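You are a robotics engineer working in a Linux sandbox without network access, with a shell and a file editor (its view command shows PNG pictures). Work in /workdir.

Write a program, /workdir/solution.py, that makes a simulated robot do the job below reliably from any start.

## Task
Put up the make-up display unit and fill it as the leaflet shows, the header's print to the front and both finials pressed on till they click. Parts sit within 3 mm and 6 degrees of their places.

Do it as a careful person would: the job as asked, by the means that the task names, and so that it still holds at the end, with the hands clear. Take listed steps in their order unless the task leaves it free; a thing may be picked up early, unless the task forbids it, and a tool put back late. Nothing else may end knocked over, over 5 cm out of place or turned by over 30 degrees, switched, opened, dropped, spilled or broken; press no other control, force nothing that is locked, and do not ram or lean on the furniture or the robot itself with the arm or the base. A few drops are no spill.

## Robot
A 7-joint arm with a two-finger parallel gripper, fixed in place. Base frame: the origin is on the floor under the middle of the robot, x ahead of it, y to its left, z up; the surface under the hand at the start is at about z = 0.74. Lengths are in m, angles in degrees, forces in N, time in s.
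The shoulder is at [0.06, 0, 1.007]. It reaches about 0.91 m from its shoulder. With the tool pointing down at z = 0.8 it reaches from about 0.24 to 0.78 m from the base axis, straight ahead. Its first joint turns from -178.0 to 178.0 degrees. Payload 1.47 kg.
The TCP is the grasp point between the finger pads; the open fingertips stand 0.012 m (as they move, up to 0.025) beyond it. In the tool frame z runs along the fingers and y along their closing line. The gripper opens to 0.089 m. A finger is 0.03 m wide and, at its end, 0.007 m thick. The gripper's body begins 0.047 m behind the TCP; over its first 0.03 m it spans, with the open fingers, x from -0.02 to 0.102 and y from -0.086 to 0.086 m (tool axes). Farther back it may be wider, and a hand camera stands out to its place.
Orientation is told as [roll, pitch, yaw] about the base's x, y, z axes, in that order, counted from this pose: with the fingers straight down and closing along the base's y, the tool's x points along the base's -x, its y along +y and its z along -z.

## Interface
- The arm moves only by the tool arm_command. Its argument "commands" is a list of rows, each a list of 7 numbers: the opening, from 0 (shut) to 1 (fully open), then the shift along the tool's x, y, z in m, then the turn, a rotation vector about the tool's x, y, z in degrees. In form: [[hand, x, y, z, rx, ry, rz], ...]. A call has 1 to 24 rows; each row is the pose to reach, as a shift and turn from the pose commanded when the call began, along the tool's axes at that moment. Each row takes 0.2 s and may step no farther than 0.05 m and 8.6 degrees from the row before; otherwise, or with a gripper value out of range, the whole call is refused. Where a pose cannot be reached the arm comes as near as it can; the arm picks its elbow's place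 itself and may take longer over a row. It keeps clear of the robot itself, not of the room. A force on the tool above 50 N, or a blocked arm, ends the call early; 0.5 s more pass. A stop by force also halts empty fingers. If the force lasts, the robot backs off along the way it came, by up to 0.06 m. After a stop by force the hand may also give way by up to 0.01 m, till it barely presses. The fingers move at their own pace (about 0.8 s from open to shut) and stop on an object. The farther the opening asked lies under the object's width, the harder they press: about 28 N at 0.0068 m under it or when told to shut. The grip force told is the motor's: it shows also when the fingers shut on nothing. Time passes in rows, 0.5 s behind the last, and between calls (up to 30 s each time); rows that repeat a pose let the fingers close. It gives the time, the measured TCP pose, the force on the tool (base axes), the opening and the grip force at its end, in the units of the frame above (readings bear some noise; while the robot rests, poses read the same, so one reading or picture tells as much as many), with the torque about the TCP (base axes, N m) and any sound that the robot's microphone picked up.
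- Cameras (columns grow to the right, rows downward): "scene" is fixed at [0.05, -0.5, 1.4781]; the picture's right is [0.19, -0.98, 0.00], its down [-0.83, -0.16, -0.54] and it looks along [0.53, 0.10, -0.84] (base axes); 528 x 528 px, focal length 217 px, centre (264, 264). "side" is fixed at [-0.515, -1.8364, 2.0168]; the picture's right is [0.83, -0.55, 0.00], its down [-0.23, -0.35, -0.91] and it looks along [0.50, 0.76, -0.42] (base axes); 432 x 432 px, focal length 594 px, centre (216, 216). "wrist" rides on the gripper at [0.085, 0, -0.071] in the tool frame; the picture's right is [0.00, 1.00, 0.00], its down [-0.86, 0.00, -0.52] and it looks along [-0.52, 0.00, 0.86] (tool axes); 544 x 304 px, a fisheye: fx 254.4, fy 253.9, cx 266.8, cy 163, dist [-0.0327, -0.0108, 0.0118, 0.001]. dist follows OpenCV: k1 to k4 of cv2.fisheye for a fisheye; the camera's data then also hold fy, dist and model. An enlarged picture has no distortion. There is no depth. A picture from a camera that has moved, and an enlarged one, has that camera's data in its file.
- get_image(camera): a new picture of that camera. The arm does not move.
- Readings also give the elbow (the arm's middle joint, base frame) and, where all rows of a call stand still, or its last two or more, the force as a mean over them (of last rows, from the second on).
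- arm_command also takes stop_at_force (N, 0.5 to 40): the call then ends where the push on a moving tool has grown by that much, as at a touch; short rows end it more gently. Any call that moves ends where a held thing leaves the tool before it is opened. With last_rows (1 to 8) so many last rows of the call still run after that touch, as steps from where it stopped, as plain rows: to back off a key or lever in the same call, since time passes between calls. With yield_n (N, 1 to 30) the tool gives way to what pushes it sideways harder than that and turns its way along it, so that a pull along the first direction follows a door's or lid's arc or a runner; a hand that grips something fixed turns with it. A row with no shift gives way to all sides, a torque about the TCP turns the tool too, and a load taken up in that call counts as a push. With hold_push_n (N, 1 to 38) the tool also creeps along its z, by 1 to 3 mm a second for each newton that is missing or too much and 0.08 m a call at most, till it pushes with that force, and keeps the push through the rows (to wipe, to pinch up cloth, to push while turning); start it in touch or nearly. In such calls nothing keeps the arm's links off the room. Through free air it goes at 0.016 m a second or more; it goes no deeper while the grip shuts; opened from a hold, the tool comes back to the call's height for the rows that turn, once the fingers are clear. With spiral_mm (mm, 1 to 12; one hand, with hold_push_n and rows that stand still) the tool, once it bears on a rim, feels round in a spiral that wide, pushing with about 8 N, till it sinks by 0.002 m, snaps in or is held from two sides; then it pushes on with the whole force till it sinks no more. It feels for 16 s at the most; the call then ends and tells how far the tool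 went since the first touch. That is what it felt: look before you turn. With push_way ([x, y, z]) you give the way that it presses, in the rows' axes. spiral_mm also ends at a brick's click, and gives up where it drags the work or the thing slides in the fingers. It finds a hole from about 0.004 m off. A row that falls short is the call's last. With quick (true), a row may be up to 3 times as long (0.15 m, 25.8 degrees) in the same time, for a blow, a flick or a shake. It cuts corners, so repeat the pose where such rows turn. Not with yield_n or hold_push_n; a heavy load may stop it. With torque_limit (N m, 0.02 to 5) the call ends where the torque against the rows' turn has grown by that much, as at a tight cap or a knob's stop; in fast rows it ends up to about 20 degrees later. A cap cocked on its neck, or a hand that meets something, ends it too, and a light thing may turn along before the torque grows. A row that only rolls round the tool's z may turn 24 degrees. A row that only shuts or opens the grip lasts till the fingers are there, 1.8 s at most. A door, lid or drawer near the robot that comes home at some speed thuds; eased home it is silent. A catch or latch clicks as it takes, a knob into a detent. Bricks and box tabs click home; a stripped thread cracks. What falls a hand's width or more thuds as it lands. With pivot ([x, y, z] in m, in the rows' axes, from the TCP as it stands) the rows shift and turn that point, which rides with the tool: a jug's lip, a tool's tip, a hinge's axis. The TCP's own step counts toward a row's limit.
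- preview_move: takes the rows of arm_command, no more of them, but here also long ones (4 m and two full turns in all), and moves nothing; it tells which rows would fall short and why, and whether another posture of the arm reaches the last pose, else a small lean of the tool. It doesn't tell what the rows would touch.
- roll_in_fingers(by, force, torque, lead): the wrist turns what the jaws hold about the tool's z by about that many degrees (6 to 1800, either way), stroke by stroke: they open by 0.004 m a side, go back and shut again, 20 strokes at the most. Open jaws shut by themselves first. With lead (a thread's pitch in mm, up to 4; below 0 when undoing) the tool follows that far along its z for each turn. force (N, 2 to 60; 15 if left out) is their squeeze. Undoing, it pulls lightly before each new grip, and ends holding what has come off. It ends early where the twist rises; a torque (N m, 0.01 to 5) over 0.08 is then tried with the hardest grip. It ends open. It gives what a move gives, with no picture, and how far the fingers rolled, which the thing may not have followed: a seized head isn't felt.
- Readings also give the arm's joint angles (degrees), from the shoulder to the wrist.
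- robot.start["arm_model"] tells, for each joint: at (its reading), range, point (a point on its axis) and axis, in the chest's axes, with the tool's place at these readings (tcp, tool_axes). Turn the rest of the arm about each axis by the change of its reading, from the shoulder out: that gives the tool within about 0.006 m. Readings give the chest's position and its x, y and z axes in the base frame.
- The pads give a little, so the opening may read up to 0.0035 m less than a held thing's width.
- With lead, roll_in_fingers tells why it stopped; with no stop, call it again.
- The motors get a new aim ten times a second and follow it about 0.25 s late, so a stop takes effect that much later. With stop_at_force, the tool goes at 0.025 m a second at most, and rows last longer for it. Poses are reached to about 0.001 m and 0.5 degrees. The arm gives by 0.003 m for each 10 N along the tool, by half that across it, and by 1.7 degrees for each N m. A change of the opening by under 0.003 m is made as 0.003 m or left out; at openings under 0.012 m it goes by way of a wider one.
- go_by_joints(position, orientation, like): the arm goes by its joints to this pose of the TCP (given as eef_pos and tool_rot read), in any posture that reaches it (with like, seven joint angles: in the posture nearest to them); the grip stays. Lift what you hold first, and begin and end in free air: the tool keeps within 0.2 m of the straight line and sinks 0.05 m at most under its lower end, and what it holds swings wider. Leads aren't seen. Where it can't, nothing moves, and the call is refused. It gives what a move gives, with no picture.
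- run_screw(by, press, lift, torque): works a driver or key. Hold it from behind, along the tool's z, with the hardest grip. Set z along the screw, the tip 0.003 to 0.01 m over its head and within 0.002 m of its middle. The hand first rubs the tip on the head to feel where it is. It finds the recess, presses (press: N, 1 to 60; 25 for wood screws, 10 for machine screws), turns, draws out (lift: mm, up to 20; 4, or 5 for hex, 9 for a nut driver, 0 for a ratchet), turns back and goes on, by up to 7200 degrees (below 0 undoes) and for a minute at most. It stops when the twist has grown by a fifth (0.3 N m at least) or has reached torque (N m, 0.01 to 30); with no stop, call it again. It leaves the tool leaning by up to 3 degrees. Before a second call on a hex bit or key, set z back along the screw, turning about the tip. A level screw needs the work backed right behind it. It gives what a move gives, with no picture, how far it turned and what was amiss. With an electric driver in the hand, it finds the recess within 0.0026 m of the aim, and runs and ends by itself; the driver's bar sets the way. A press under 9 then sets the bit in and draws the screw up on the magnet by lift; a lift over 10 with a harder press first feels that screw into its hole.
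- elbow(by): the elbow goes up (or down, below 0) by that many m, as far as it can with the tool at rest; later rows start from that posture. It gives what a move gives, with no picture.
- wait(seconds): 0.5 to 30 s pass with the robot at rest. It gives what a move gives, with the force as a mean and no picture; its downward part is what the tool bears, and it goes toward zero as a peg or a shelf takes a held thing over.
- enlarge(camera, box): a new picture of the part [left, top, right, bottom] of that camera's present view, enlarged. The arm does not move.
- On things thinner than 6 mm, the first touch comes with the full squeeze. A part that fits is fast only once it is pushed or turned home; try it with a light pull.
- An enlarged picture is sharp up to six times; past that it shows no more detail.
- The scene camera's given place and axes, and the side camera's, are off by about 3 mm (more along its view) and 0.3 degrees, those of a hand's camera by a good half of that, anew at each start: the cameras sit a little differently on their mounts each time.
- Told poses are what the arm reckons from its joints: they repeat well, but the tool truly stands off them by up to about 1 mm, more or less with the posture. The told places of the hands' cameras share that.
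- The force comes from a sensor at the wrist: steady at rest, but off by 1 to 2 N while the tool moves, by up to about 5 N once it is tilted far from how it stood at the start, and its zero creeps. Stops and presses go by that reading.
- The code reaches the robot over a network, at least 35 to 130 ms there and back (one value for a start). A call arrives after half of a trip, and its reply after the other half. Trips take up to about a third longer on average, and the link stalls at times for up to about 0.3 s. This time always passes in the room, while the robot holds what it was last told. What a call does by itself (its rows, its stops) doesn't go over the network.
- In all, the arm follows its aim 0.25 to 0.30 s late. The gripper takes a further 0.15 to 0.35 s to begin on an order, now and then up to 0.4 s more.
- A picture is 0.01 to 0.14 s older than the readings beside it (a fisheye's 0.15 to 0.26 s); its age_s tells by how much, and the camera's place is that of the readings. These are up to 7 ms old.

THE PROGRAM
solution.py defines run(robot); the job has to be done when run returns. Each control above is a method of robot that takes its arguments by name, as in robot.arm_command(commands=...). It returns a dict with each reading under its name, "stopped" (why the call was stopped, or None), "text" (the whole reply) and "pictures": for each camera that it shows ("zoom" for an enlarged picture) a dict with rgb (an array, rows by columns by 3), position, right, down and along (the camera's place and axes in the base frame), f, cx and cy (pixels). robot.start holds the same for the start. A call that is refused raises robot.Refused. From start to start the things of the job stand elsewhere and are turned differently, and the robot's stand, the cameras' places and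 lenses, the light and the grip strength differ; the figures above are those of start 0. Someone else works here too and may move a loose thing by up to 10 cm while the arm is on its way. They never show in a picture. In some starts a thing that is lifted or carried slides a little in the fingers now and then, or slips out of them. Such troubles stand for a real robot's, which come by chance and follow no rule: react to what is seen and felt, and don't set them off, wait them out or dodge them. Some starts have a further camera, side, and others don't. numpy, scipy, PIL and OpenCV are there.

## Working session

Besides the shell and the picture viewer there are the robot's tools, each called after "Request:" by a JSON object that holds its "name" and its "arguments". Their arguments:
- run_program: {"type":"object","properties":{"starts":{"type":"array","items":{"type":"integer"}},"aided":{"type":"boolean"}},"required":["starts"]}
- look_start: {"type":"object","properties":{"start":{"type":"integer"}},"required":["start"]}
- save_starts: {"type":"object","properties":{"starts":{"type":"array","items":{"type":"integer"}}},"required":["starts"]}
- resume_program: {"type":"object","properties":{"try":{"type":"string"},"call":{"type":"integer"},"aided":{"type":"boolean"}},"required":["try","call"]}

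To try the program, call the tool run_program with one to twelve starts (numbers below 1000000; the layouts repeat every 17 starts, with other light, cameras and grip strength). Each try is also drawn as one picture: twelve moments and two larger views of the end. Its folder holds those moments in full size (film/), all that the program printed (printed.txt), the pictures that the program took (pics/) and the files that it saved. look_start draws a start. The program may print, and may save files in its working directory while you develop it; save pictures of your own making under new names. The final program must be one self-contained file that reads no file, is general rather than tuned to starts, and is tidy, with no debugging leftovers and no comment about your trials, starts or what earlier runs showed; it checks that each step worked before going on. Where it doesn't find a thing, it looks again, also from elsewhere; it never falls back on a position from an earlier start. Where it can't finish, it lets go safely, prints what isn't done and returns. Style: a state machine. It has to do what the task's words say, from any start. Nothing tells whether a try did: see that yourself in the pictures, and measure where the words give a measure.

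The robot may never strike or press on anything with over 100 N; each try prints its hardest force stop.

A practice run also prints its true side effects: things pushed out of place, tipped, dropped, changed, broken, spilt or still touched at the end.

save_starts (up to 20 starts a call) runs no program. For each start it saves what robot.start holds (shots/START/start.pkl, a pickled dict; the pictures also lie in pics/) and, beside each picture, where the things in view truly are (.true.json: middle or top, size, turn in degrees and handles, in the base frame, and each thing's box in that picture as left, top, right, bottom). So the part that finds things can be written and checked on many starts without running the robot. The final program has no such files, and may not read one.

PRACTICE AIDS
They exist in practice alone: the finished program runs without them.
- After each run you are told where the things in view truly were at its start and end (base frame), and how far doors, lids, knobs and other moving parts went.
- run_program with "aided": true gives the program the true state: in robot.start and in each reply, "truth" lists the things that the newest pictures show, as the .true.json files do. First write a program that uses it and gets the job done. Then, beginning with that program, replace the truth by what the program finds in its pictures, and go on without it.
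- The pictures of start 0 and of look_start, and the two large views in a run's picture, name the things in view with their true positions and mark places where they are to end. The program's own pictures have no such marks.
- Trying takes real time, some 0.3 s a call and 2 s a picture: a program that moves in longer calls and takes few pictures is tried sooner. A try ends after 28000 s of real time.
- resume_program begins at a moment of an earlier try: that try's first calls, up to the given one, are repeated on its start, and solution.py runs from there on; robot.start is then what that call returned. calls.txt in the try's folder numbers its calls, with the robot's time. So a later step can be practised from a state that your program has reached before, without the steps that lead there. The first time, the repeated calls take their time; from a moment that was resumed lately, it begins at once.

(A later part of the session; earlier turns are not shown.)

```bash
cd /workdir; cat src/55_plan.py src/60_arm.py
```

```text
# ------------------------------------------------------------ planning grasps

# A way to take a kind of thing (mm): the bearing of the closing line and the width along it, the heights
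# between which the pads bear, how far under the top the fingertips may end, shifts to the side, how far the
# fingers reach past the line that they bear on, their most lean, and the roll after which all this holds.
Purchase = namedtuple("Purchase", "bearing width span depths offsets overs lean roll",
                      defaults=((0,), (15.5, 11, 7, 4), 180, 0))
PURCHASES = {
    "rail": [Purchase(90, 35, (0, 31), (13, 18), (0, -15, 15, -30, 30), (15.5,), 30)],
    "lipstick": [Purchase(0, 19, (35, 73), (14, 24, 32, 40)), Purchase(0, 18.5, (1, 33), (50, 62, 72))],
    "bottle": [Purchase(0, 22.6, (60, 86), (16, 25, 33)), Purchase(0, 29, (3, 53), (55, 65, 75))],
    "pot": [Purchase(0, 37, (1, 24), (10, 12, 18, 25, 30))],
    "post": [Purchase(90, 18, (0, 134), (24, 36, 55)), Purchase(0, 22, (0, 134), (24, 36, 55))],
    "header": [Purchase(b, 4, (0, 99), (39,), (0, -20, 20, -40, 40), (15.5,), 30) for b in (90, 270)],
    "finial": [Purchase(0, 24.7, (0.5, 14.3), (15, 17.5, 23.5, 28))],
}
# Less sure ones, for things that have fallen awkwardly.
MAKESHIFTS = {
    "rail": [Purchase(b, width, (0, 31), (13, 18), (0, -30, 30, -55, 55, -75, 75), (15.5,), lean, roll)
             for b, width, lean, roll in ((90, 35, 180, 0), (90, 32, 90, 90), (270, 32, 90, 90))],
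    "lipstick": [Purchase(0, 19, (35, 73), (14, 24, 40), (-6, 6), (4,)),
                 Purchase(0, 18.5, (1, 33), (62, 72), (-6, 6), (4,)),
                 *(Purchase(b, 74, (1, 18), (7, 14), lean=30, roll=90) for b in (90, 270))],
    "pot": [Purchase(0, 37, (1, 24), (6,)), *(Purchase(b, 25, (3, 34), (14, 24), lean=0, roll=90) for b in (90, 270))],
    "post": [Purchase(b, width, (0, 134), (24, 55, 90, 120, 140, 150), (-6, 0, 6), (4,))
             for b, width in ((90, 18), (0, 22))],
    "finial": [Purchase(0, 24.7, (0.5, 14.3), (11,)),
               *(Purchase(b, 20.5, (5, 20), (12, 17), lean=0, roll=90) for b in (90, 270))],
}
PAD_HALF, PAD_LENGTH = 13.5 * MM, 35 * MM
SLACK_OPENING = 9 * MM  # how much wider than the thing the fingers open
LOOK_HEIGHT = 0.045
STEADY_LEAN = 30  # a part goes into its seat only if the fingers lean on it no more than this
ROOMY, FAIR = 8.0, 2.0  # marks of moves
LONGEST_DRAG = 0.12  # a drag's way is planned for twice that
OPEN_ROOM = [(14, -3), (30, -25), (50, -50)]  # around a thing that lies in the open: to the side and underneath

Hold = namedtuple("Hold", "grip width lean cost")  # grip: the tool's pose in the thing's axes
Move = namedtuple("Move", "thing hold pick place seat mark")  # without a seat the thing is only set down


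def opening_for(hold):
    return max(hold.width + SLACK_OPENING, 15 * MM) if hold.width else 0.0


def hand_around(hold):
    return hand_points(opening_for(hold), hold.width)


@lru_cache(maxsize=None)
def holds(kind, makeshift):
    """All the ways to have a kind of thing between the pads."""
    shape, found = SHAPES[kind], []
    for way in PURCHASES[kind] + MAKESHIFTS.get(kind, []) * makeshift:
        hand, tip = surface(hand_shape(way.width * MM)), fingertip(way.width * MM)
        needed = np.where(hand[:, 2] < tip - PAD_LENGTH - 5 * MM, min(5, way.width / 3) * MM, -MM)
        rolled = pose(shape.middle) @ turn(way.roll * X)
        half = apply(inverse(rolled), shape.corners)[:, 2].max()
        top = rolled @ pose(half * Z) @ turn((way.bearing - 90) * Z) @ FINGERS_DOWN
        leans = range(-way.lean, way.lean + 1, 15)
        for lean, over, depth, offset in product(leans, way.overs, way.depths, way.offsets):
            cos, sin = np.abs(heading(lean)[:2])
            fingertips = np.array([offset + np.copysign(1, lean) * (over - 15.5 * cos), 0, depth - 15.5 * sin]) * MM
            grip = top @ pose(fingertips) @ turn(lean * Y) @ pose(-tip * Z)
            axis = apply(top, np.outer(2 * half - np.arange(*way.span) * MM, Z) + offset * MM * X)
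            x, _, z = apply(inverse(grip), axis).T
            contact = axis[(np.abs(x) < PAD_HALF) & (z < tip) & (z > tip - PAD_LENGTH)]
            sure = len(contact) >= 7 and abs(lean) <= 150 and (lean or over == 15.5)
            if (sure or makeshift and len(contact) >= 4) and (shape.distance(apply(grip, hand)) > needed).all():
                lever = np.linalg.norm((contact.mean(0) - shape.middle) * [1, 1, sin])
                cost = 12 / min(len(contact), 24) + lever / (0.01 if offset else 0.02) + (not sure) * (15.5 - over) / 5
                found.append(Hold(grip, way.width * MM, round(angle_between(grip[:3, 2], -Z)), cost))
    return found


def touching(lean):
    """The tool's pose when the shut fingertips bear on the origin; leaning ones do so with their edge."""
    return FINGERS_DOWN @ turn(lean * Y) @ pose([np.sign(lean) * (PAD_HALF - 3 * MM), 0, -fingertip(0)])


def approach(tool, height):
    """The tool's pose this far back on its way down, which runs between the fingers' faces."""
    closing = tool[..., :3, 1]
    return shifted(tool, height * unit(Z - closing[..., 2:] * closing))


def marks(tools, points, carried, relief):
    """How good these poses are for the hand, and the points that it carries, to come down to; -inf if it can't."""
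    out = np.full(len(tools), -np.inf)
    lean, slope = angle_between(tools[:, :3, 2], -Z), np.abs(angle_between(tools[:, :3, 1], Z) - 90)
    index = np.flatnonzero((lean < 95) & (slope < 47))
    if not len(index):
        return out
    index = index[reachable(tools[index], 1)]
    out[index] = np.minimum(relief.grade(tools[index], points),
                            relief.grade(approach(tools[index], 0.02), points[::3]))
    index = np.flatnonzero(np.isfinite(out))
    if not len(index):
        return out
    sight = np.linspace(place_of(CAMERA_MOUNT), carried.mean(0), 40)[:-8]
    out[index] -= 1.5 * (relief.lack(tools[index], sight, [(7, -10)])[0] > 0)
    rise = relief.lack(tools[index], np.vstack([points[::3], carried]), [LEAST_ROOM])[0]
    raised = approach(tools[index], np.maximum(rise, LOOK_HEIGHT)[:, None])
    out[index[~reachable(drawn_in(raised), 0.5)]] = -np.inf
    angles, stretch, _ = posture(tools)
    return (out - lean / 20 - slope / 8 - (np.abs(angles[:, 6]) / 110) ** 2
            - np.maximum(stretch - 0.6, 0) * 20 - np.maximum(np.abs(angles[:, 4]) - 45, 0) / 30)


def best_pose(frames, hold, shape, relief):
    """The best of the tool poses that have this hold on a thing at one of the frames, and its mark."""
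    tools = frames @ hold.grip
    grades = marks(tools, hand_around(hold), apply(inverse(hold.grip), surface(shape)[::3]), relief)
    return tools[grades.argmax()], grades.max()


def equal_poses(thing):
    """The poses that leave a thing as it is; those of a round one include some with a level x."""
    frame = thing.pose
    if not thing.shape.symmetry and thing.tilt > 1:
        frame = turned_like(thing.shape, frame, pose(axes=np.column_stack(
            [level := unit(np.cross(Z, frame[:3, 2])), np.cross(frame[:3, 2], level), frame[:3, 2]])))
    return frame @ equal_turns(thing.shape)


def picks(thing, relief, most_lean, makeshift=False):
    """(mark, hold, tool pose) for each hold that can be had on the thing as it is."""
    frames, found = equal_poses(thing), []
    for hold in holds(thing.kind, makeshift):
        if hold.lean <= most_lean:
            tool, mark = best_pose(frames, hold, thing.shape, relief)
            if np.isfinite(mark):
                found.append((mark - hold.cost, hold, tool))
    return found


def best_move(thing, options, frames, relief, seat=None):
    """The best way to take the thing by one of the options to one of the frames; or None."""
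    best = None
    for mark, hold, pick in sorted(options, key=lambda option: -option[0]) if len(frames) else ():
        if best and mark + sum(grade[2] for grade in GRADES) < best.mark:
            break
        place, more = best_pose(frames, hold, thing.shape, relief)
        if np.isfinite(more) and (best is None or mark + more > best.mark):
            best = Move(thing, hold, pick, place, seat, mark + more)
    return best


def out_of_ease(spots):
    """How far spots lie from the ring in which the hand can lean every way."""
    return np.maximum(np.abs(np.linalg.norm(spots[..., :2] - SHOULDER[:2], axis=-1) - 0.51) - 0.07, 0)


def free_spots(scene, relief, near, radius, count=6):
    """Flat places on the table or a mat with much room around them."""
    coarse, every = relief.grown(4)[::5, ::5], 5 * CELL
    spots = np.dstack([np.moveaxis(np.indices(coarse.shape), 0, -1) * every + MAP[0], coarse])
    inside = ((spots[..., :2] > scene.table[0] + 0.03) & (spots[..., :2] < scene.table[1] - 0.03)).all(-1)
    low = coarse < TABLE_Z + (MAT_TOP + 2) * MM
    even = cv2.morphologyEx(coarse, cv2.MORPH_GRADIENT, np.ones((3, 3))) < 2 * MM
    flat = ndimage.distance_transform_edt(inside & low & even) * every > min(radius, 0.03) + 0.012
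    flat &= out_of_ease(spots) < 0.12
    worth = (np.minimum(ndimage.distance_transform_edt(low) * every, 0.09) - 0.5 * out_of_ease(spots)
             - 0.1 * np.linalg.norm(spots - near, axis=-1))
    spots, worth, picked = spots[flat], worth[flat], []
    while len(picked) < count and len(spots):
        picked.append(spots[worth.argmax()])
        far = np.linalg.norm(spots - picked[-1], axis=1) > 0.08
        spots, worth = spots[far], worth[far]
    return np.reshape(picked, (-1, 3))


def resting_poses(shape, spots, stances, relief):
    """The poses in which a shape has room to rest in one of the stances, with its middle over one of the spots."""
    frames = stances @ pose(-shape.middle)
    frames[:, 2, 3] -= lowest(shape, frames)
    frames = (pose(spots)[:, None] @ frames).reshape(-1, 4, 4)
    return frames[relief.lack(frames, surface(shape), [(7, -2)])[0] < 0]


def is_blocked(scene, thing, seat):
    """Whether another thing lies over a seat."""
    relief = Relief(scene, thing.name, "base", *(carrier.name for carrier in scene.carriers(seat)))
    return relief.lack(scene.seat_pose(seat)[None], surface(thing.shape), [(0, -5)]).max() > 0


def after(move):
    return move.thing.at(move.place @ inverse(move.hold.grip))


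def plan_seating(scene, thing, seat):
    if is_blocked(scene, thing, seat):
        return None
    relief = Relief(scene, thing.name)
    options = [(mark - hold.lean / 10, hold, pick)
               for mark, hold, pick in picks(thing, relief, 90 if thing.kind == "finial" else STEADY_LEAN)]
    return best_move(thing, options, scene.seat_pose(seat) @ equal_turns(thing.shape), relief, seat)


def plan_standing(scene, thing, makeshift):
    """The move that stands a thing on a free spot."""
    relief, shape = Relief(scene, thing.name), thing.shape
    spots = free_spots(scene, relief, thing.middle, np.hypot(*shape.corners.T[:2]).max())
    frames = resting_poses(shape, spots, turn(np.arange(0, 360, 20)[:, None] * Z), relief)
    return best_move(thing, picks(thing, relief, 90, makeshift), frames, relief)


def plan_laying(scene, thing, makeshift, seat=None):
    """The move that lays a thing down; with a seat, so that it can be stood up or taken there next.

    The rail is set on its end, since it can't be rolled between the pads.
    """
    relief, shape = Relief(scene, thing.name), thing.shape
    options, moves = picks(thing, relief, 180, makeshift), []
    spins = (90, 270) if thing.kind == "rail" else (0, 90, 180, 270)
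    spots = free_spots(scene, relief, thing.middle, shape.radius) if options else []
    for spot, angle in product(spots, (90, -90, 45, -45, 0)):
        stances = turn((bearing(spot - SHOULDER) + angle + 90) * Z) @ turn(90 * X) @ turn(np.outer(spins, Z))
        move = best_move(thing, options, resting_poses(shape, spot[None], stances, relief), relief)
        then = move if not (move and seat) else (plan_standing(scene, after(move), thing.kind == "rail")
                                                 or plan_seating(scene, after(move), seat))
        if then:
            moves.append(move._replace(mark=min(move.mark, then.mark)))
            if moves[-1].mark > 2 * FAIR or len(moves) == 5:
                break
    return max(moves, key=lambda move: move.mark, default=None)


def plan_aside(scene, thing, makeshift):
    return plan_standing(scene, thing, makeshift) or plan_laying(scene, thing, makeshift)


def hemmed_in(thing, shifts, relief):
    """For each shift of a thing: whether the hand would have no room to take it from straight above."""
    hemmed = np.ones(len(shifts), bool)
    for hold, frame in product(holds(thing.kind, True), equal_poses(thing)):
        tool = frame @ hold.grip
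        if tool[2, 2] < -0.99 and hemmed.any():
            hemmed[hemmed] = relief.lack(shifted(tool, shifts[hemmed]), hand_around(hold)[::2], [GRADES[2]])[0] > 0
    return hemmed


def plan_dragging(scene, thing):
    """The move that draws a thing toward the open, under the shut fingertips."""
    relief, shape = Relief(scene, thing.name), thing.shape
    ways = heading(bearing(scene.things["base"].pose[:3, 0]) + np.arange(0, 360, 5))
    ways = ways[:, None] * np.arange(0, 2 * LONGEST_DRAG, 0.005)[:, None]
    frames, ends = shifted(thing.pose, ways.reshape(-1, 3)), thing.middle + ways
    core = shape.middle + 0.88 * (surface(shape) - shape.middle)
    free = relief.lack(frames, core, [(0, -1)]).reshape(ways.shape[:2]) < 0
    free &= ((ends[..., :2] > scene.table[0] + 0.05) & (ends[..., :2] < scene.table[1] - 0.05)).all(-1)
    free[:, 0] = True
    free = np.logical_and.accumulate(free, axis=1)
    frames, costs = rested(shape, frames[free.ravel()], scene), np.full(free.shape, np.inf)
    costs[free] = (relief.lack(frames, surface(shape)[::3], OPEN_ROOM).clip(0, 0.03).sum(0)
                   + 0.1 * hemmed_in(thing, place_of(frames - thing.pose), relief)
                   + 0.2 * out_of_ease(ends[free]) + 0.05 * np.linalg.norm(ways[free], axis=-1))
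    top = pose([*thing.middle[:2], thing.corners[:, 2].max()]) @ turn(np.arange(0, 360, 15)[:, None] * Z)
    for index in costs.min(1).argsort():
        if costs[index].min() > costs[0, 0] - 3 * MM:
            break
        way = ways[index, min(costs[index].argmin(), ways.shape[1] // 2)]
        tools, grades = np.concatenate([top @ touching(lean) for lean in range(-60, 61, 15)]), np.inf
        for part in np.linspace(0, 1, 7):
            grades = np.minimum(grades, marks(shifted(tools, part * way), hand_points(0.0, 0.0),
                                              fingertip(0) * Z[None], relief))
            tools, grades = tools[np.isfinite(grades)], grades[np.isfinite(grades)]
        if len(tools):
            tool = tools[grades.argmax()]
            hold = Hold(inverse(thing.pose) @ tool, 0.0, 0, 0)
            return Move(thing, hold, tool, shifted(tool, way), None, grades.max())
    return None


def plan_pressing(scene, seat):
    """The move that sets the shut fingertips on the top of what sits in a seat."""
    thing = scene.occupant(seat)
    frames = scene.seat_pose(seat) @ equal_turns(thing.shape)
    for lean in (0, 6, -6, 12, -12, 20, -20):
        hold = Hold(pose(thing.shape.height * Z) @ touching(lean), 0.0, lean, 0)
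        tool, mark = best_pose(frames, hold, thing.shape, Relief(scene, thing.name))
        if np.isfinite(mark):
            return Move(thing, hold, tool, tool, seat, mark)
    return None


# ------------------------------------------------------------- moving the arm

ROW_STEP, ROW_TURN, MOST_ROWS = 0.046, 8.0, 24
CLEAR_HEIGHT = 1.1
PRESS_STEP = 3 * MM
ELBOW_DRIFT, WOUND_UP = 20, 70  # of the third joint: from where the elbow is raised, and where that won't do


class Trouble(Exception):
    """Something isn't as it should be; the text says what."""


class Arm:
    def __init__(self, robot):
        self.robot, self.reply, self.mount = robot, robot.start, CAMERA_MOUNT
        self.opening = FULL_OPENING
        self.grip = None  # the tool's pose in the axes of the thing that it holds
        self.clicks = 0  # heard so far
        self._lens = None

    @property
    def tool(self):
        axes = Rotation.from_euler("xyz", self.reply["tool_rot"], degrees=True).as_matrix()
        return pose(self.reply["eef_pos"], axes) @ FINGERS_DOWN

    @property
    def width(self):
        return self.reply["gripper_width"]

    @property
    def drift(self):
        """Straight moves let the elbow wander, till the joints reach their ends."""
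        return abs(self.reply["joint angles"][2])

    def rows(self, poses, **options):
        """One call through these poses; tells whether it got to the last one unhindered."""
        steps = inverse(self.tool) @ np.asarray(poses)
        rows = np.c_[np.full(len(steps), self.opening / FULL_OPENING), place_of(steps), turn_of(steps)]
        self.reply = self.robot.arm_command(commands=rows.tolist(), **options)
        self.clicks += any(sound in str(self.reply.get("heard")) for sound in ("snap", "click"))
        distance, angle = apart(self.tool, poses[-1])
        return not self.reply["stopped"] and distance < 0.006 and angle < 2.5

    def follow(self, path, step=ROW_STEP, rest=0, **options):
        """Goes along a path of poses that lie close together."""
        while True:
            picked, last = [], self.tool
            while len(picked) < MOST_ROWS - rest and len(path):
                distance, angle = apart(last, path[:60])
                count = max(1, np.logical_and.accumulate((distance <= step) & (angle <= ROW_TURN)).sum())
                last, path = path[count - 1], path[count:]
                picked.append(last)
            if not self.rows(picked + [last] * rest * (not len(path)), **options):
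                return False
            if not len(path):
                return True

    def within_reach(self, poses):
        return drawn_in(poses, np.zeros(3) if self.grip is None else place_of(inverse(self.grip)))

    def _path(self, stops, step):
        stops = [self.tool, *stops]
        return self.within_reach(np.concatenate([line(a, b, step, 2) for a, b in zip(stops, stops[1:])]))

    def go(self, *stops, rest=0, step=ROW_STEP):
        """Goes straight from stop to stop in free air."""
        there = self.follow(self._path(stops, step / 4), step, rest)
        if not (there or self.reply["stopped"]) and apart(self.tool, stops[-1])[0] < 0.02:
            there = self.follow(self._path(stops[-1:], step / 4), step, rest)
        if not there:
            raise Trouble(f"the arm didn't get where it should ({self.reply['stopped'] or 'it fell short'})")

    def come_down_to(self, goal, **options):
        """Goes level till it is over the goal, and then straight down."""
        self.go(shifted(goal, (self.tool[2, 3] - goal[2, 3]) * Z), goal, **options)

    def feel(self, stops, force, step, rest=0):
        """Creeps from stop to stop till it is there or touches; tells whether it touched."""
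        self.follow(self._path(stops, 0.99 * step), step, rest, stop_at_force=force)
        return bool(self.reply["stopped"])

    def worm_down(self, force):
        """Pushes down, feeling round for the hole if it bears on a rim."""
        tool = self.tool
        self.rows([tool] * 4, hold_push_n=force, spiral_mm=3, push_way=(-tool[2, :3]).tolist())

    def wipe(self, way, force):
        """Goes sideways while it keeps pushing down."""
        tool = self.tool
        self.rows(shifted(tool, np.outer(np.linspace(0, 1, MOST_ROWS), way * [1, 1, 0])), hold_push_n=force,
                  push_way=(-tool[2, :3]).tolist())

    def press(self, most):
        """Pushes down harder step by step till it clicks, and lets up again; tells whether it clicked.

        The arm gives under the load, also sideways, so each step aims at the first place anew.
        """
        start, clicks, zero = self.tool, self.clicks, self.reply["wrist_force"][2]
        wound = np.eye(4)  # how far the commanded pose has got ahead of the tool
        for _ in range(MOST_ROWS):
            goal = shifted(start, (self.tool[2, 3] - start[2, 3] - PRESS_STEP) * Z)
            wound = wound @ inverse(self.tool) @ goal
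            self.rows([goal] * 2)
            if (self.clicks > clicks or self.reply["stopped"] or self.reply["wrist_force"][2] - zero > most
                    or start[2, 3] - self.tool[2, 3] > 0.016):
                break
        if not self.reply["stopped"]:
            self.rows(line(self.tool, self.tool @ inverse(wound), 0.01, 2))
        return self.clicks > clicks

    def open_to(self, opening):
        self.opening = opening
        self.rows([self.tool])

    def withdraw(self):
        """Goes up and then in toward the shoulder, each as far as the arm can."""
        self.follow(line(self.tool, shifted(self.tool, max(CLEAR_HEIGHT - self.tool[2, 3], 0) * Z), 0.01, 2))
        inner = 0.45 * heading(bearing(place_of(self.tool))) + CLEAR_HEIGHT * Z
        self.follow(line(self.tool, shifted(self.tool, inner - place_of(self.tool)), 0.01, 2))

    def jump(self, goal):
        """Goes by the joints into the posture that the plans count on, if it may. Needs free air."""
        angles = Rotation.from_matrix((goal @ FINGERS_DOWN)[:3, :3]).as_euler("xyz", degrees=True)
        try:
            self.reply = self.robot.go_by_joints(position=place_of(goal).tolist(), orientation=angles.tolist(),
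                                                 like=posture(goal).angles.tolist())
        except self.robot.Refused:
            return False
        return not self.reply["stopped"]

    def keep_elbow_up(self):
        if self.drift > ELBOW_DRIFT:
            self.reply = self.robot.elbow(by=0.2)

    def wide_view(self):
        self._lens = self.robot.get_image(camera="wrist")["pictures"]["wrist"]
        return View(self._lens, self.width, self.mount)

    def close_view(self, points=None, margin=15):
        """An enlarged picture that takes in the points, or else the whole middle of the view."""
        wide = View(self._lens, self.width, self.mount)
        wide.camera = self.tool @ self.mount
        size = np.array(wide.rgb.shape[1::-1])
        half, centre = size.min() // 2 - 2, wide.centre
        if points is not None:
            pixels = np.clip(wide.project(points), 0, size)
            half = min(half, max(48, np.ptp(pixels, axis=0).max() / 2 + margin))
            centre = (pixels.min(0) + pixels.max(0)) / 2
        centre = np.clip(centre, half, size - half)
        box = [int(v) for v in (*(centre.round() - int(half)), *(centre.round() + int(half)))]
        return View(self.robot.enlarge(camera="wrist", box=box)["pictures"]["zoom"], self.width, self.mount)
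```

```bash
cd /workdir; cat lg.sh tr.sh; wc runs/061_start510011/log.txt; cat runs/061_start510011/printed.txt | cut -c1-220 | head -80
```

```text
#!/bin/sh
# usage: lg.sh run from to  (call numbers)
awk -v a=$2 -v b=$3 '/^#/{n=substr($1,2)+0} n>=a&&n<=b' /workdir/runs/$1/log.txt | grep -v -e get_image -e enlarge | sed "s/'last': //; s/arm_command //; s/joints allow a turn about the tool's z of: \[[^]]*\]//; s/stop=None//; s/mean force/mF/" | cut -c1-${4:-260}
#!/bin/sh
# usage: tr.sh run pattern before after [nth]: log lines around a match
f=/workdir/runs/$1/log.txt; n=$(grep -n -e "$2" $f | sed -n "${5:-1}p" | cut -d: -f1)
sed -n "$((n-$3)),$((n+$4))p" $f | grep -v -e get_image -e enlarge | sed "s/'last': \[[^]]*\]//; s/arm_command //; s/joints allow a turn about the tool's z of: \[[^]]*\]//; s/stop=None//; s/mean force: \[[^]]*\]//; s/; the commanded pose.*//; s/'push_way': \[[^]]*\],//; s/ *| *$//" | cut -c1-${W:-200}
   937  17788 116669 runs/061_start510011/log.txt
grasp: the fingers didn't close on the rail
approach: there is no room for the hand at the rail
grasp: the fingers didn't close on the rail
approach: there is no room for the hand at the orange lipstick
set_down: the right post didn't meet the ground where it should
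set_down: the right post didn't meet the ground where it should
put_back: the arm didn't get where it should (stopped in row 15: the held thing left the tool; the commanded pose is now the measured one)
The display unit is up and filled.
```

```bash
cd /workdir; grep -v '^#' runs/061_start510011/log.txt | cut -c1-230 | head -220
```

```text
== start after #0 
== survey after #1 
   mount [0. 0. 0.] [0. 0. 0.] cpu 398 missing ['purple lipstick']
     leaflet [666.1 -70.8 739.8] tilt 30.0 yaw -104.1
     first mat [481.8 220.3 740. ] tilt 0.0 yaw 90.0
     second mat [ 481.6 -359.5  740. ] tilt 0.0 yaw -89.9
     base [488.4 -70.4 740. ] tilt 0.0 yaw -87.8
     header [ 578.7 -359.3  748. ] tilt 0.0 yaw -89.9
     left post [ 507.1 -459.6  748. ] tilt 0.0 yaw -89.3
     right post [ 516.3 -230.5  775.7] tilt 90.3 yaw 140.1
     pink pot [421.6  17.  753. ] tilt 1.3 yaw -76.8
     gold pot [422.5 -42.2 751.2] tilt 3.4 yaw -73.7
     teal pot [ 425.7 -103.5  751.6] tilt 0.6 yaw 100.9
     purple pot [ 427.9 -164.4  751.5] tilt 4.9 yaw -98.4
     dark bottle [ 498.8 -177.9  753.6] tilt 6.7 yaw 167.5
     pink lipstick [484.5 -29.6 761.5] tilt 0.5 yaw 3.2
     orange lipstick [487.4 -25.1 771.9] tilt 29.9 yaw 160.6
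     beige lipstick [484.4  -4.1 761.5] tilt 2.7 yaw 3.0
     left finial [397.7 130.6 748. ] tilt 0.0 yaw 48.6
     right finial [476.7 125.5 748. ] tilt 0.0 yaw 44.5
     rail [501.2 -68.8 781.9] tilt 93.0 yaw -87.7
     light bottle [481.8  38.8 753.3] tilt 0.8 yaw 87.6
     red lipstick [486.  -85.5 761.3] tilt 0.5 yaw -87.7
     brown lipstick [ 489.5 -139.5  764. ] tilt 0.0 yaw 15.5
== choose after #85 
   plan rail -> None mark -1.9 lean 90 w 0.032 grip [-36. -32.  16.] q7 -128/34 cpu 9.1
== approach after #85 rail
   locate rail [501.1 -69.7 782.5] tilt 93.0 yaw -88.0 moved [-0.1 -0.8  0.6] share 0.71/0.70/58
== grasp after #88 rail
!! TROUBLE the fingers didn't close on the rail
== recover after #92 rail
== survey after #92 
   mount [0. 0. 0.] [0. 0. 0.] cpu 23 missing ['purple lipstick']
     leaflet [666.1 -70.8 739.8] tilt 30.0 yaw -104.1
     first mat [481.8 220.3 740. ] tilt 0.0 yaw 90.0
     second mat [ 481.6 -359.5  740. ] tilt 0.0 yaw -89.9
     base [488.4 -70.4 740. ] tilt 0.0 yaw -87.8
     header [ 578.7 -359.3  748. ] tilt 0.0 yaw -89.9
     left post [ 507.1 -459.6  748. ] tilt 0.0 yaw -89.3
     right post [ 516.3 -230.5  775.7] tilt 90.3 yaw 140.1
     pink pot [421.6  17.  753. ] tilt 1.3 yaw -76.8
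     gold pot [422.5 -42.2 751.2] tilt 3.4 yaw -73.7
     teal pot [ 425.7 -103.5  751.6] tilt 0.6 yaw 100.9
     purple pot [ 427.9 -164.4  751.5] tilt 4.9 yaw -98.4
     dark bottle [ 498.8 -177.9  753.6] tilt 6.7 yaw 167.5
     pink lipstick [484.5 -29.6 761.5] tilt 0.5 yaw 3.2
     orange lipstick [487.4 -25.1 771.9] tilt 29.9 yaw 160.6
     beige lipstick [484.4  -4.1 761.5] tilt 2.7 yaw 3.0
     left finial [397.7 130.6 748. ] tilt 0.0 yaw 48.6
     right finial [476.7 125.5 748. ] tilt 0.0 yaw 44.5
     rail [501.2 -70.3 780.5] tilt 92.9 yaw -87.7
     light bottle [481.8  38.8 753.3] tilt 0.8 yaw 87.6
     red lipstick [486.  -85.5 761.3] tilt 0.5 yaw -87.7
     brown lipstick [ 487.  -142.6  760.3] tilt 1.6 yaw 1.5
== choose after #123 
   plan rail -> None mark -4.8 lean 90 w 0.032 grip [ 75. -24.  16.] q7 91/-40 cpu 8.2
== approach after #123 rail
   locate rail [501.6 -42.  780.6] tilt 92.7 yaw -88.0 moved [ 0.4 28.4  0.1] share 0.73/0.73/52
!! TROUBLE there is no room for the hand at the rail
== recover after #126 rail
== survey after #126 
   mount [0. 0. 0.] [0. 0. 0.] cpu 23 missing []
     leaflet [666.1 -70.8 739.8] tilt 30.0 yaw -104.1
     first mat [481.8 220.3 740. ] tilt 0.0 yaw 90.0
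     second mat [ 481.6 -359.5  740. ] tilt 0.0 yaw -89.9
     base [488.4 -70.4 740. ] tilt 0.0 yaw -87.8
     header [ 578.7 -359.3  748. ] tilt 0.0 yaw -89.9
     left post [ 507.1 -459.6  748. ] tilt 0.0 yaw -89.3
     right post [ 516.3 -230.5  775.7] tilt 90.3 yaw 140.1
     pink pot [421.6  17.  753. ] tilt 1.3 yaw -76.8
     gold pot [422.5 -42.2 751.2] tilt 3.4 yaw -73.7
     teal pot [ 425.7 -103.5  751.6] tilt 0.6 yaw 100.9
     purple pot [ 427.9 -164.4  751.5] tilt 4.9 yaw -98.4
     dark bottle [ 498.8 -177.9  753.6] tilt 6.7 yaw 167.5
     pink lipstick [484.5 -29.6 761.5] tilt 0.5 yaw 3.2
     orange lipstick [487.4 -25.1 771.9] tilt 29.9 yaw 160.6
     beige lipstick [484.4  -4.1 761.5] tilt 2.7 yaw 3.0
     left finial [397.7 130.6 748. ] tilt 0.0 yaw 48.6
     right finial [476.7 125.5 748. ] tilt 0.0 yaw 44.5
     rail [501.6 -70.6 780.5] tilt 91.9 yaw -88.3
     light bottle [481.8  38.8 753.3] tilt 0.8 yaw 87.6
     red lipstick [486.  -85.5 761.3] tilt 0.5 yaw -87.7
     brown lipstick [ 487.  -142.6  760.3] tilt 1.6 yaw 1.5
     purple lipstick [509.5 -73.2 750.7] tilt 44.8 yaw 169.7
== choose after #157 
   plan rail -> None mark -5.1 lean 90 w 0.032 grip [ 75. -29.  16.] q7 97/-32 cpu 8.2
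== approach after #157 rail
   locate rail [502.5 -74.2 781.6] tilt 92.1 yaw -87.6 moved [ 0.9 -3.8  1. ] share 0.78/0.77/44
   locate rail [503.  -75.6 780.7] tilt 92.0 yaw -87.6 moved [ 0.5 -1.3 -0.9] share 0.75/0.72/43
== grasp after #162 rail
!! TROUBLE the fingers didn't close on the rail
== recover after #166 rail
== survey after #166 
   mount [0. 0. 0.] [0. 0. 0.] cpu 9 missing []
     leaflet [666.1 -70.8 739.8] tilt 30.0 yaw -104.1
     first mat [481.8 220.3 740. ] tilt 0.0 yaw 90.0
     second mat [ 481.6 -359.5  740. ] tilt 0.0 yaw -89.9
     base [488.4 -70.4 740. ] tilt 0.0 yaw -87.8
     header [ 578.7 -359.3  748. ] tilt 0.0 yaw -89.9
     left post [ 507.1 -459.6  748. ] tilt 0.0 yaw -89.3
     right post [ 516.3 -230.5  775.7] tilt 90.3 yaw 140.1
     pink pot [421.6  17.  753. ] tilt 1.3 yaw -76.8
     gold pot [422.5 -42.2 751.2] tilt 3.4 yaw -73.7
     teal pot [ 425.7 -103.5  751.6] tilt 0.6 yaw 100.9
     purple pot [ 427.9 -164.4  751.5] tilt 4.9 yaw -98.4
     dark bottle [ 498.8 -177.9  753.6] tilt 6.7 yaw 167.5
     pink lipstick [484.5 -29.6 761.5] tilt 0.5 yaw 3.2
     orange lipstick [487.4 -25.1 771.9] tilt 29.9 yaw 160.6
     beige lipstick [484.4  -4.1 761.5] tilt 2.7 yaw 3.0
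     left finial [397.7 130.6 748. ] tilt 0.0 yaw 48.6
     right finial [476.7 125.5 748. ] tilt 0.0 yaw 44.5
     light bottle [481.8  38.8 753.3] tilt 0.8 yaw 87.6
     red lipstick [486.  -85.5 761.3] tilt 0.5 yaw -87.7
     brown lipstick [ 487.  -142.6  760.3] tilt 1.6 yaw 1.5
     rail [485.5 -70.8 752.8] tilt 0.8 yaw -88.1
     purple lipstick [ 486.1 -113.6  761. ] tilt 1.1 yaw -86.9
== choose after #198 
   plan orange lipstick -> None mark -6.9 lean 75 w 0.019 grip [  0. -17.  81.] q7 132/136 cpu 1.3
== approach after #198 orange lipstick
   locate orange lipstick [490.7 -26.5 771.7] tilt 28.4 yaw 166.6 moved [ 5.9 -0.4  0.3] share 0.77/0.59/30
   locate orange lipstick [491.5 -42.4 771.6] tilt 13.2 yaw -174.6 moved [ 3.  -5.6  3.3] share 0.36/0.24/31
== choose after #203 orange lipstick
   plan orange lipstick -> None mark 5.6 lean 15 w 0.019 grip [ 0. -6. 88.] q7 83/13 cpu 1.0
== approach after #203 orange lipstick
   locate orange lipstick [483.6 -43.8 766. ] tilt 14.3 yaw -170.9 moved [-8.  -2.3 -5.8] share 0.62/0.59/47
!! TROUBLE there is no room for the hand at the orange lipstick
== recover after #210 orange lipstick
== survey after #210 
   mount [0. 0. 0.] [0. 0. 0.] cpu 9 missing []
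     leaflet [666.1 -70.8 739.8] tilt 30.0 yaw -104.1
     first mat [481.8 220.3 740. ] tilt 0.0 yaw 90.0
     second mat [ 481.6 -359.5  740. ] tilt 0.0 yaw -89.9
     base [488.4 -70.4 740. ] tilt 0.0 yaw -87.8
     header [ 578.7 -359.3  748. ] tilt 0.0 yaw -89.9
     left post [ 507.1 -459.6  748. ] tilt 0.0 yaw -89.3
     right post [ 516.3 -230.5  775.7] tilt 90.3 yaw 140.1
     pink pot [421.6  17.  753. ] tilt 1.3 yaw -76.8
     gold pot [422.5 -42.2 751.2] tilt 3.4 yaw -73.7
     teal pot [ 425.7 -103.5  751.6] tilt 0.6 yaw 100.9
     purple pot [ 427.9 -164.4  751.5] tilt 4.9 yaw -98.4
     dark bottle [ 498.8 -177.9  753.6] tilt 6.7 yaw 167.5
     pink lipstick [484.5 -29.6 761.5] tilt 0.5 yaw 3.2
     beige lipstick [484.4  -4.1 761.5] tilt 2.7 yaw 3.0
     left finial [397.7 130.6 748. ] tilt 0.0 yaw 48.6
     right finial [476.7 125.5 748. ] tilt 0.0 yaw 44.5
     light bottle [481.8  38.8 753.3] tilt 0.8 yaw 87.6
     red lipstick [486.  -85.5 761.3] tilt 0.5 yaw -87.7
     brown lipstick [ 487.  -142.6  760.3] tilt 1.6 yaw 1.5
     rail [485.5 -70.8 752.8] tilt 0.8 yaw -88.1
     purple lipstick [ 486.1 -113.6  761. ] tilt 1.1 yaw -86.9
     orange lipstick [484.8 -57.6 761.5] tilt 0.4 yaw -87.4
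== choose after #240 
   plan dark bottle -> dark bottle mark 11.3 lean 0 w 0.022600000000000002 grip [ 0.  0. 88.] q7 47/65 cpu 1.3
== approach after #240 dark bottle
   locate dark bottle [ 496.5 -174.6  753.3] tilt 5.9 yaw 168.0 moved [-0.9  1.8 -0.2] share 0.62/0.58/68
== grasp after #243 dark bottle
== carry after #246 dark bottle
== align after #251 dark bottle
   held foot shift [ 3.59  0.39 -0.81] turn [-0.77  3.21  0.05] share 0.82/0.83/49 ok=True
   locate base [490.3 -70.4 740. ] tilt 0.0 yaw -87.7 moved [ 1.9 -0.  -0. ] share 0.82/0.74/173
   held foot shift [ 0.06 -0.21  0.12] turn [-0.04  0.1   0.  ] share 0.77/0.77/50 ok=True
   locate base [490.1 -70.7 740.3] tilt 0.1 yaw -87.7 moved [-0.2 -0.3  0.3] share 0.79/0.72/58
   held foot shift [ 0.05 -0.01  0.01] turn [ 0.01  0.05 -0.  ] share 0.78/0.79/50 ok=True
   locate base [489.9 -70.5 740.2] tilt 0.0 yaw -87.7 moved [-0.2  0.2 -0.1] share 0.71/0.61/68
== insert after #258 dark bottle
== release after #259 dark bottle
   locate dark bottle [ 490.6 -180.1  753.2] tilt 0.0 yaw -177.9 moved [0.1 0.3 0.3] share 0.84/0.83/76
== choose after #262 dark bottle
   plan left post -> left post mark 12.9 lean 0 w 0.022 grip [  0.   0. 130.] q7 -47/2 cpu 0.8
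== approach after #262 left post
   locate left post [ 505.7 -459.1  747.8] tilt 0.0 yaw -89.2 moved [-1.3  0.5 -0.2] share 0.87/0.86/140
== grasp after #267 left post
== carry after #270 left post
== align after #275 left post
   held foot shift [ 0.    0.55 -0.18] turn [-0.62  0.09 -0.03] share 0.93/0.94/100 ok=True
   locate base [488.5 -70.8 740. ] tilt 0.0 yaw -87.7 moved [-1.4 -0.4 -0.2] share 0.72/0.57/94
   held foot shift [ 3.25 -0.68 -3.5 ] turn [ 0.1   2.41 -0.03] share 0.73/0.70/106 ok=True
   locate base [488.4 -70.8 740. ] tilt 0.1 yaw -87.9 moved [-0.1 -0.   0.1] share 0.83/0.82/62
   held foot shift [-3.98 -0.61  7.94] turn [ 0.47 -2.02 -0.08] share 0.86/0.84/103 ok=True
   locate base [488.5 -70.4 740. ] tilt 0.1 yaw -88.0 moved [ 0.1  0.4 -0.1] share 0.83/0.82/69
   held foot shift [ 0.47 -0.06 -0.25] turn [0.06 0.06 0.  ] share 0.87/0.88/103 ok=True
   locate base [488.9 -70.7 740. ] tilt 0.1 yaw -87.7 moved [ 0.4 -0.2  0.1] share 0.83/0.82/67
== insert after #285 left post
== release after #286 left post
   locate left post [552.5  37.1 752.8] tilt 0.0 yaw -88.1 moved [ 0.4 -0.2  0.9] share 0.93/0.93/124
== choose after #289 left post
   plan right post -> None mark 5.8 lean 90 w 0.018000000000000002 grip [-21.   0.   7.] q7 63/82 cpu 5.1
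== approach after #289 right post
   locate right post [516.6 -95.5 775.3] tilt 89.9 yaw 176.1 moved [ 5.5 -5.8  0. ] share 0.67/0.62/101
== choose after #294 right post
   plan right post -> None mark 2.2 lean 90 w 0.018000000000000002 grip [-18.   0. 132.] q7 -120/33 cpu 0.7
== approach after #294 right post
   watch low: dark bottle 0.23/0.21 e0.55/75
   locate right post [514.6 -96.5 775.3] tilt 90.1 yaw -171.6 moved [-1.9 -1.  -0.2] share 0.85/0.76/100
== grasp after #298 right post
== carry after #301 right post
== set_down after #307 right post
   held foot shift [-0.3  -0.57  0.59] turn [-0.06 -0.29 -0.03] share 0.85/0.85/64 ok=True
!! TROUBLE the right post didn't meet the ground where it should
== recover after #311 right post
== put_back after #312 right post
   held foot shift [-0.12 -0.01  0.55] turn [ 0.06 -0.25 -0.02] share 0.90/0.90/64 ok=True
== recover after #319 right post
== survey after #319 
   mount [0. 0. 0.] [0. 0. 0.] cpu 7 missing []
     leaflet [666.1 -70.8 739.8] tilt 30.0 yaw -104.1
     first mat [481.8 220.3 740. ] tilt 0.0 yaw 90.0
     second mat [ 481.6 -359.5  740. ] tilt 0.0 yaw -89.9
     base [488.9 -70.7 740. ] tilt 0.1 yaw -87.7
     header [ 578.7 -359.3  748. ] tilt 0.0 yaw -89.9
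     pink pot [421.6  17.  753. ] tilt 1.3 yaw -76.8
     gold pot [422.5 -42.2 751.2] tilt 3.4 yaw -73.7
     teal pot [ 425.7 -103.5  751.6] tilt 0.6 yaw 100.9
     purple pot [ 427.9 -164.4  751.5] tilt 4.9 yaw -98.4
     pink lipstick [484.5 -29.6 761.5] tilt 0.5 yaw 3.2
     beige lipstick [484.4  -4.1 761.5] tilt 2.7 yaw 3.0
     left finial [397.7 130.6 748. ] tilt 0.0 yaw 48.6
     right finial [476.7 125.5 748. ] tilt 0.0 yaw 44.5
     light bottle [481.8  38.8 753.3] tilt 0.8 yaw 87.6
     red lipstick [486.  -85.5 761.3] tilt 0.5 yaw -87.7
```

```bash
cd /workdir; cat dev/trace.py dev/rec.py; ls runs/061_start510011 runs/061_start510011/dbg | head -40
```

```text
import os as _os
_os.makedirs('dbg',exist_ok=True)
def _desc(P): return f'{(place_of(P)*1000).round(1)} tilt {angle_between(P[:3,2],Z):.1f} yaw {bearing(P[:3,0]):.1f}'
def _overlay(view,things,others=()):
    im=view.rgb.copy()
    for t in things:
        idx=visible_outline(view,t,[o for o in list(things)+list(others) if o.name!=t.name])
        if not len(idx): continue
        m=match_edges(view,t,idx,0.001)
        for p,s,o,px in zip(view.project(m.points),m.strength,m.offsets,m.pixel):
            cv2.circle(im,tuple(int(round(x*16)) for x in p),16,(0,255,0) if s>0.3 and abs(o)<max(0.0005,px) else (255,0,0),-1,cv2.LINE_AA,4)
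    return im
def _save(job,tag,im): cv2.imwrite(f'dbg/{job.arm.robot.n:04d}_{tag.replace(" ","_")}.jpg',im[...,::-1],[cv2.IMWRITE_JPEG_QUALITY,88])
def _pack(sc): return ({n:(t.kind,t.pose,t.paint,t.shape is HOLDER_MAT) for n,t in sc.things.items()},sc.table,sc.heap)
def _snap(job):
    m=job.move
    return dict(scene=_pack(job.scene),grey=job.scene.grey,mount=job.arm.mount,grip=job.arm.grip,opening=job.arm.opening,tool=job.arm.tool,width=job.arm.width,
        move=m and dict(thing=(m.thing.name,m.thing.kind,m.thing.pose,m.thing.paint),hold=tuple(m.hold),pick=m.pick,place=m.place,seat=m.seat and m.seat.name))
def _wrap_state(name):
    f=getattr(Job,name)
    def g(self):
        note(f'== {name} after #{self.arm.robot.n} '+(self.move.thing.name if self.move else ''))
        _pickle.dump(_snap(self),open(f'dbg/{self.arm.robot.n:04d}_{name}.pkl','wb')); t0=_time.process_time()
        try: r=f(self)
        except Trouble as e: note('!! TROUBLE',e); raise
        if name=='choose' and self.move:
            m=self.move; note(f'   plan {m.thing.name} -> {m.seat and m.seat.name} mark {m.mark:.1f} lean {m.hold.lean} w {m.hold.width} grip {(place_of(m.hold.grip)*1000).round(0)} q7 {posture(m.pick).angles[6]:.0f}/{posture(m.place).angles[6]:.0f} cpu {_time.process_time()-t0:.1f}')
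        if name=='survey':
            d=inverse(CAMERA_MOUNT)@self.arm.mount; note('   mount',(place_of(d)*1000).round(2),turn_of(d).round(2),'cpu %.0f'%(_time.process_time()-t0),'missing',[t.name for t in self.scene.missing()])
            for t in self.scene.besides(): note('    ',t.name,_desc(t.pose))
        return r
    setattr(Job,name,g)
for _s in State:
    if _s is not State.DONE: _wrap_state(_s.name.lower())
_locate=Job.locate
def locate(self,thing,view,*a,**k):
    held=[] if self.arm.grip is None else [self.held]; new=thing
    try: new=_locate(self,thing,view,*a,**k); return new
    finally:
        o=self.scene.besides(thing.name)+held; r=fit(new,[view],o,0.001,(.01,)*6)
        note(f'   locate {thing.name} {_desc(new.pose)} moved {((new.middle-thing.middle)*1000).round(1)} share {r.share:.2f}/{r.weakest:.2f}/{r.amount:.0f}')
        _save(self,thing.name,_overlay(view,[new]+held,o))
Job.locate=locate
_lah=Job.look_at_held
def look_at_held(self,view):
    g=self.arm.grip; ok=_lah(self,view); t=self.move.thing.at(view.tool@inverse(self.arm.grip)); r=fit(t,[view],[],0.001,(.01,)*6)
    d=inverse(self.arm.grip)@g; note(f'   held foot shift {((place_of(inverse(self.arm.grip))-place_of(inverse(g)))*1000).round(2)} turn {turn_of(d).round(2)} share {r.share:.2f}/{r.weakest:.2f}/{r.amount:.0f} ok={ok}')
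    if not self.move.seat or not ok: _save(self,'held',_overlay(view,[t]))
    return ok
Job.look_at_held=look_at_held
_vinit=View.__init__
def _vi(self,picture,opening,mount): _vinit(self,picture,opening,mount); self.picture=picture
View.__init__=_vi
_recog=Scene.recognise; _nrec=[0]
def recognise(self,views):
    _nrec[0]+=1; _pickle.dump(dict(pics=[v.picture for v in views],mount=inverse(views[0].tool)@views[0].told,scene=_pack(self)),open(f'dbg/survey{_nrec[0]}.pk','wb')); _recog(self,views)
Scene.recognise=recognise
_ps=paint_seen
_watch=Job.watch
def watch(self,radius):
    global paint_seen
    out=[]
    def ps(t,c,o):
        r=_ps(t,c,o)
        if r[1]>0.15 and r[0]<0.3:
            f=fit(t,[c[0].view],o,0.002,(1,)*6); out.append(f'{t.name} {r[0]:.2f}/{r[1]:.2f} e{f.share:.2f}/{f.amount:.0f}')
        return r
    paint_seen=ps
    try: _watch(self,radius)
    finally:
        paint_seen=_ps
        if out: note('   watch low:','; '.join(out))
Job.watch=watch
import time as _time, pickle as _pickle, traceback as _tb
_log=open('log.txt','w')
def note(*a): print(*a,file=_log,flush=True)
np.set_printoptions(precision=4,suppress=True,linewidth=220)
class _Rec:
    def __init__(s,r): s._r=r; s.start=r.start; s.Refused=r.Refused; s.n=0; s.truth={}
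    def __getattr__(s,name):
        def call(**kw):
            s.n+=1
            try: r=getattr(s._r,name)(**kw)
            except s.Refused as e: note(f'#{s.n} {name} REFUSED {e}'); raise
            if name in('get_image','enlarge'): note(f'#{s.n} {name} {kw.get("box","")}')
            else:
                o={k:v for k,v in kw.items() if k not in('commands','like')}
                if 'commands' in kw: o['n']=len(kw['commands']); o['last']=np.round(kw['commands'][-1],4).tolist()
                extra=[l for l in r['text'].split('\n') if not l.startswith(('t:','eef_pos','tool_rot','wrist_force','moment','gripper_','joint angles','elbow','chest'))]
                if 'heard' in r['text']: note('   SOUND',[l for l in r['text'].split('\n') if 'heard' in l])
                note(f'#{s.n} {name} {o} -> t{r["t"]} p{r["eef_pos"]} r{r["tool_rot"]} F{r["wrist_force"]} w{r["gripper_width"]} q{[round(x) for x in r["joint angles"]]} stop={r["stopped"]} | {" ".join(extra)}')
            return r
        return call
_run=run
def run(robot):
    try: _run(_Rec(robot))
    except Exception: note(_tb.format_exc()); print('EXC',_tb.format_exc()[-300:])
runs/061_start510011:
calls.txt
dbg
film
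film.png
log.txt
pics
printed.txt
solution.py

runs/061_start510011/dbg:
0000_start.pkl
0001_survey.pkl
0085_approach.pkl
0085_choose.pkl
0088_grasp.pkl
0088_rail.jpg
0092_recover.pkl
0092_survey.pkl
0123_approach.pkl
0123_choose.pkl
0126_rail.jpg
0126_recover.pkl
0126_survey.pkl
0157_approach.pkl
0157_choose.pkl
0160_rail.jpg
0162_grasp.pkl
0162_rail.jpg
0166_recover.pkl
0166_survey.pkl
0198_approach.pkl
0198_choose.pkl
0201_orange_lipstick.jpg
0203_approach.pkl
0203_choose.pkl
0203_orange_lipstick.jpg
0210_orange_lipstick.jpg
0210_recover.pkl
0210_survey.pkl
```

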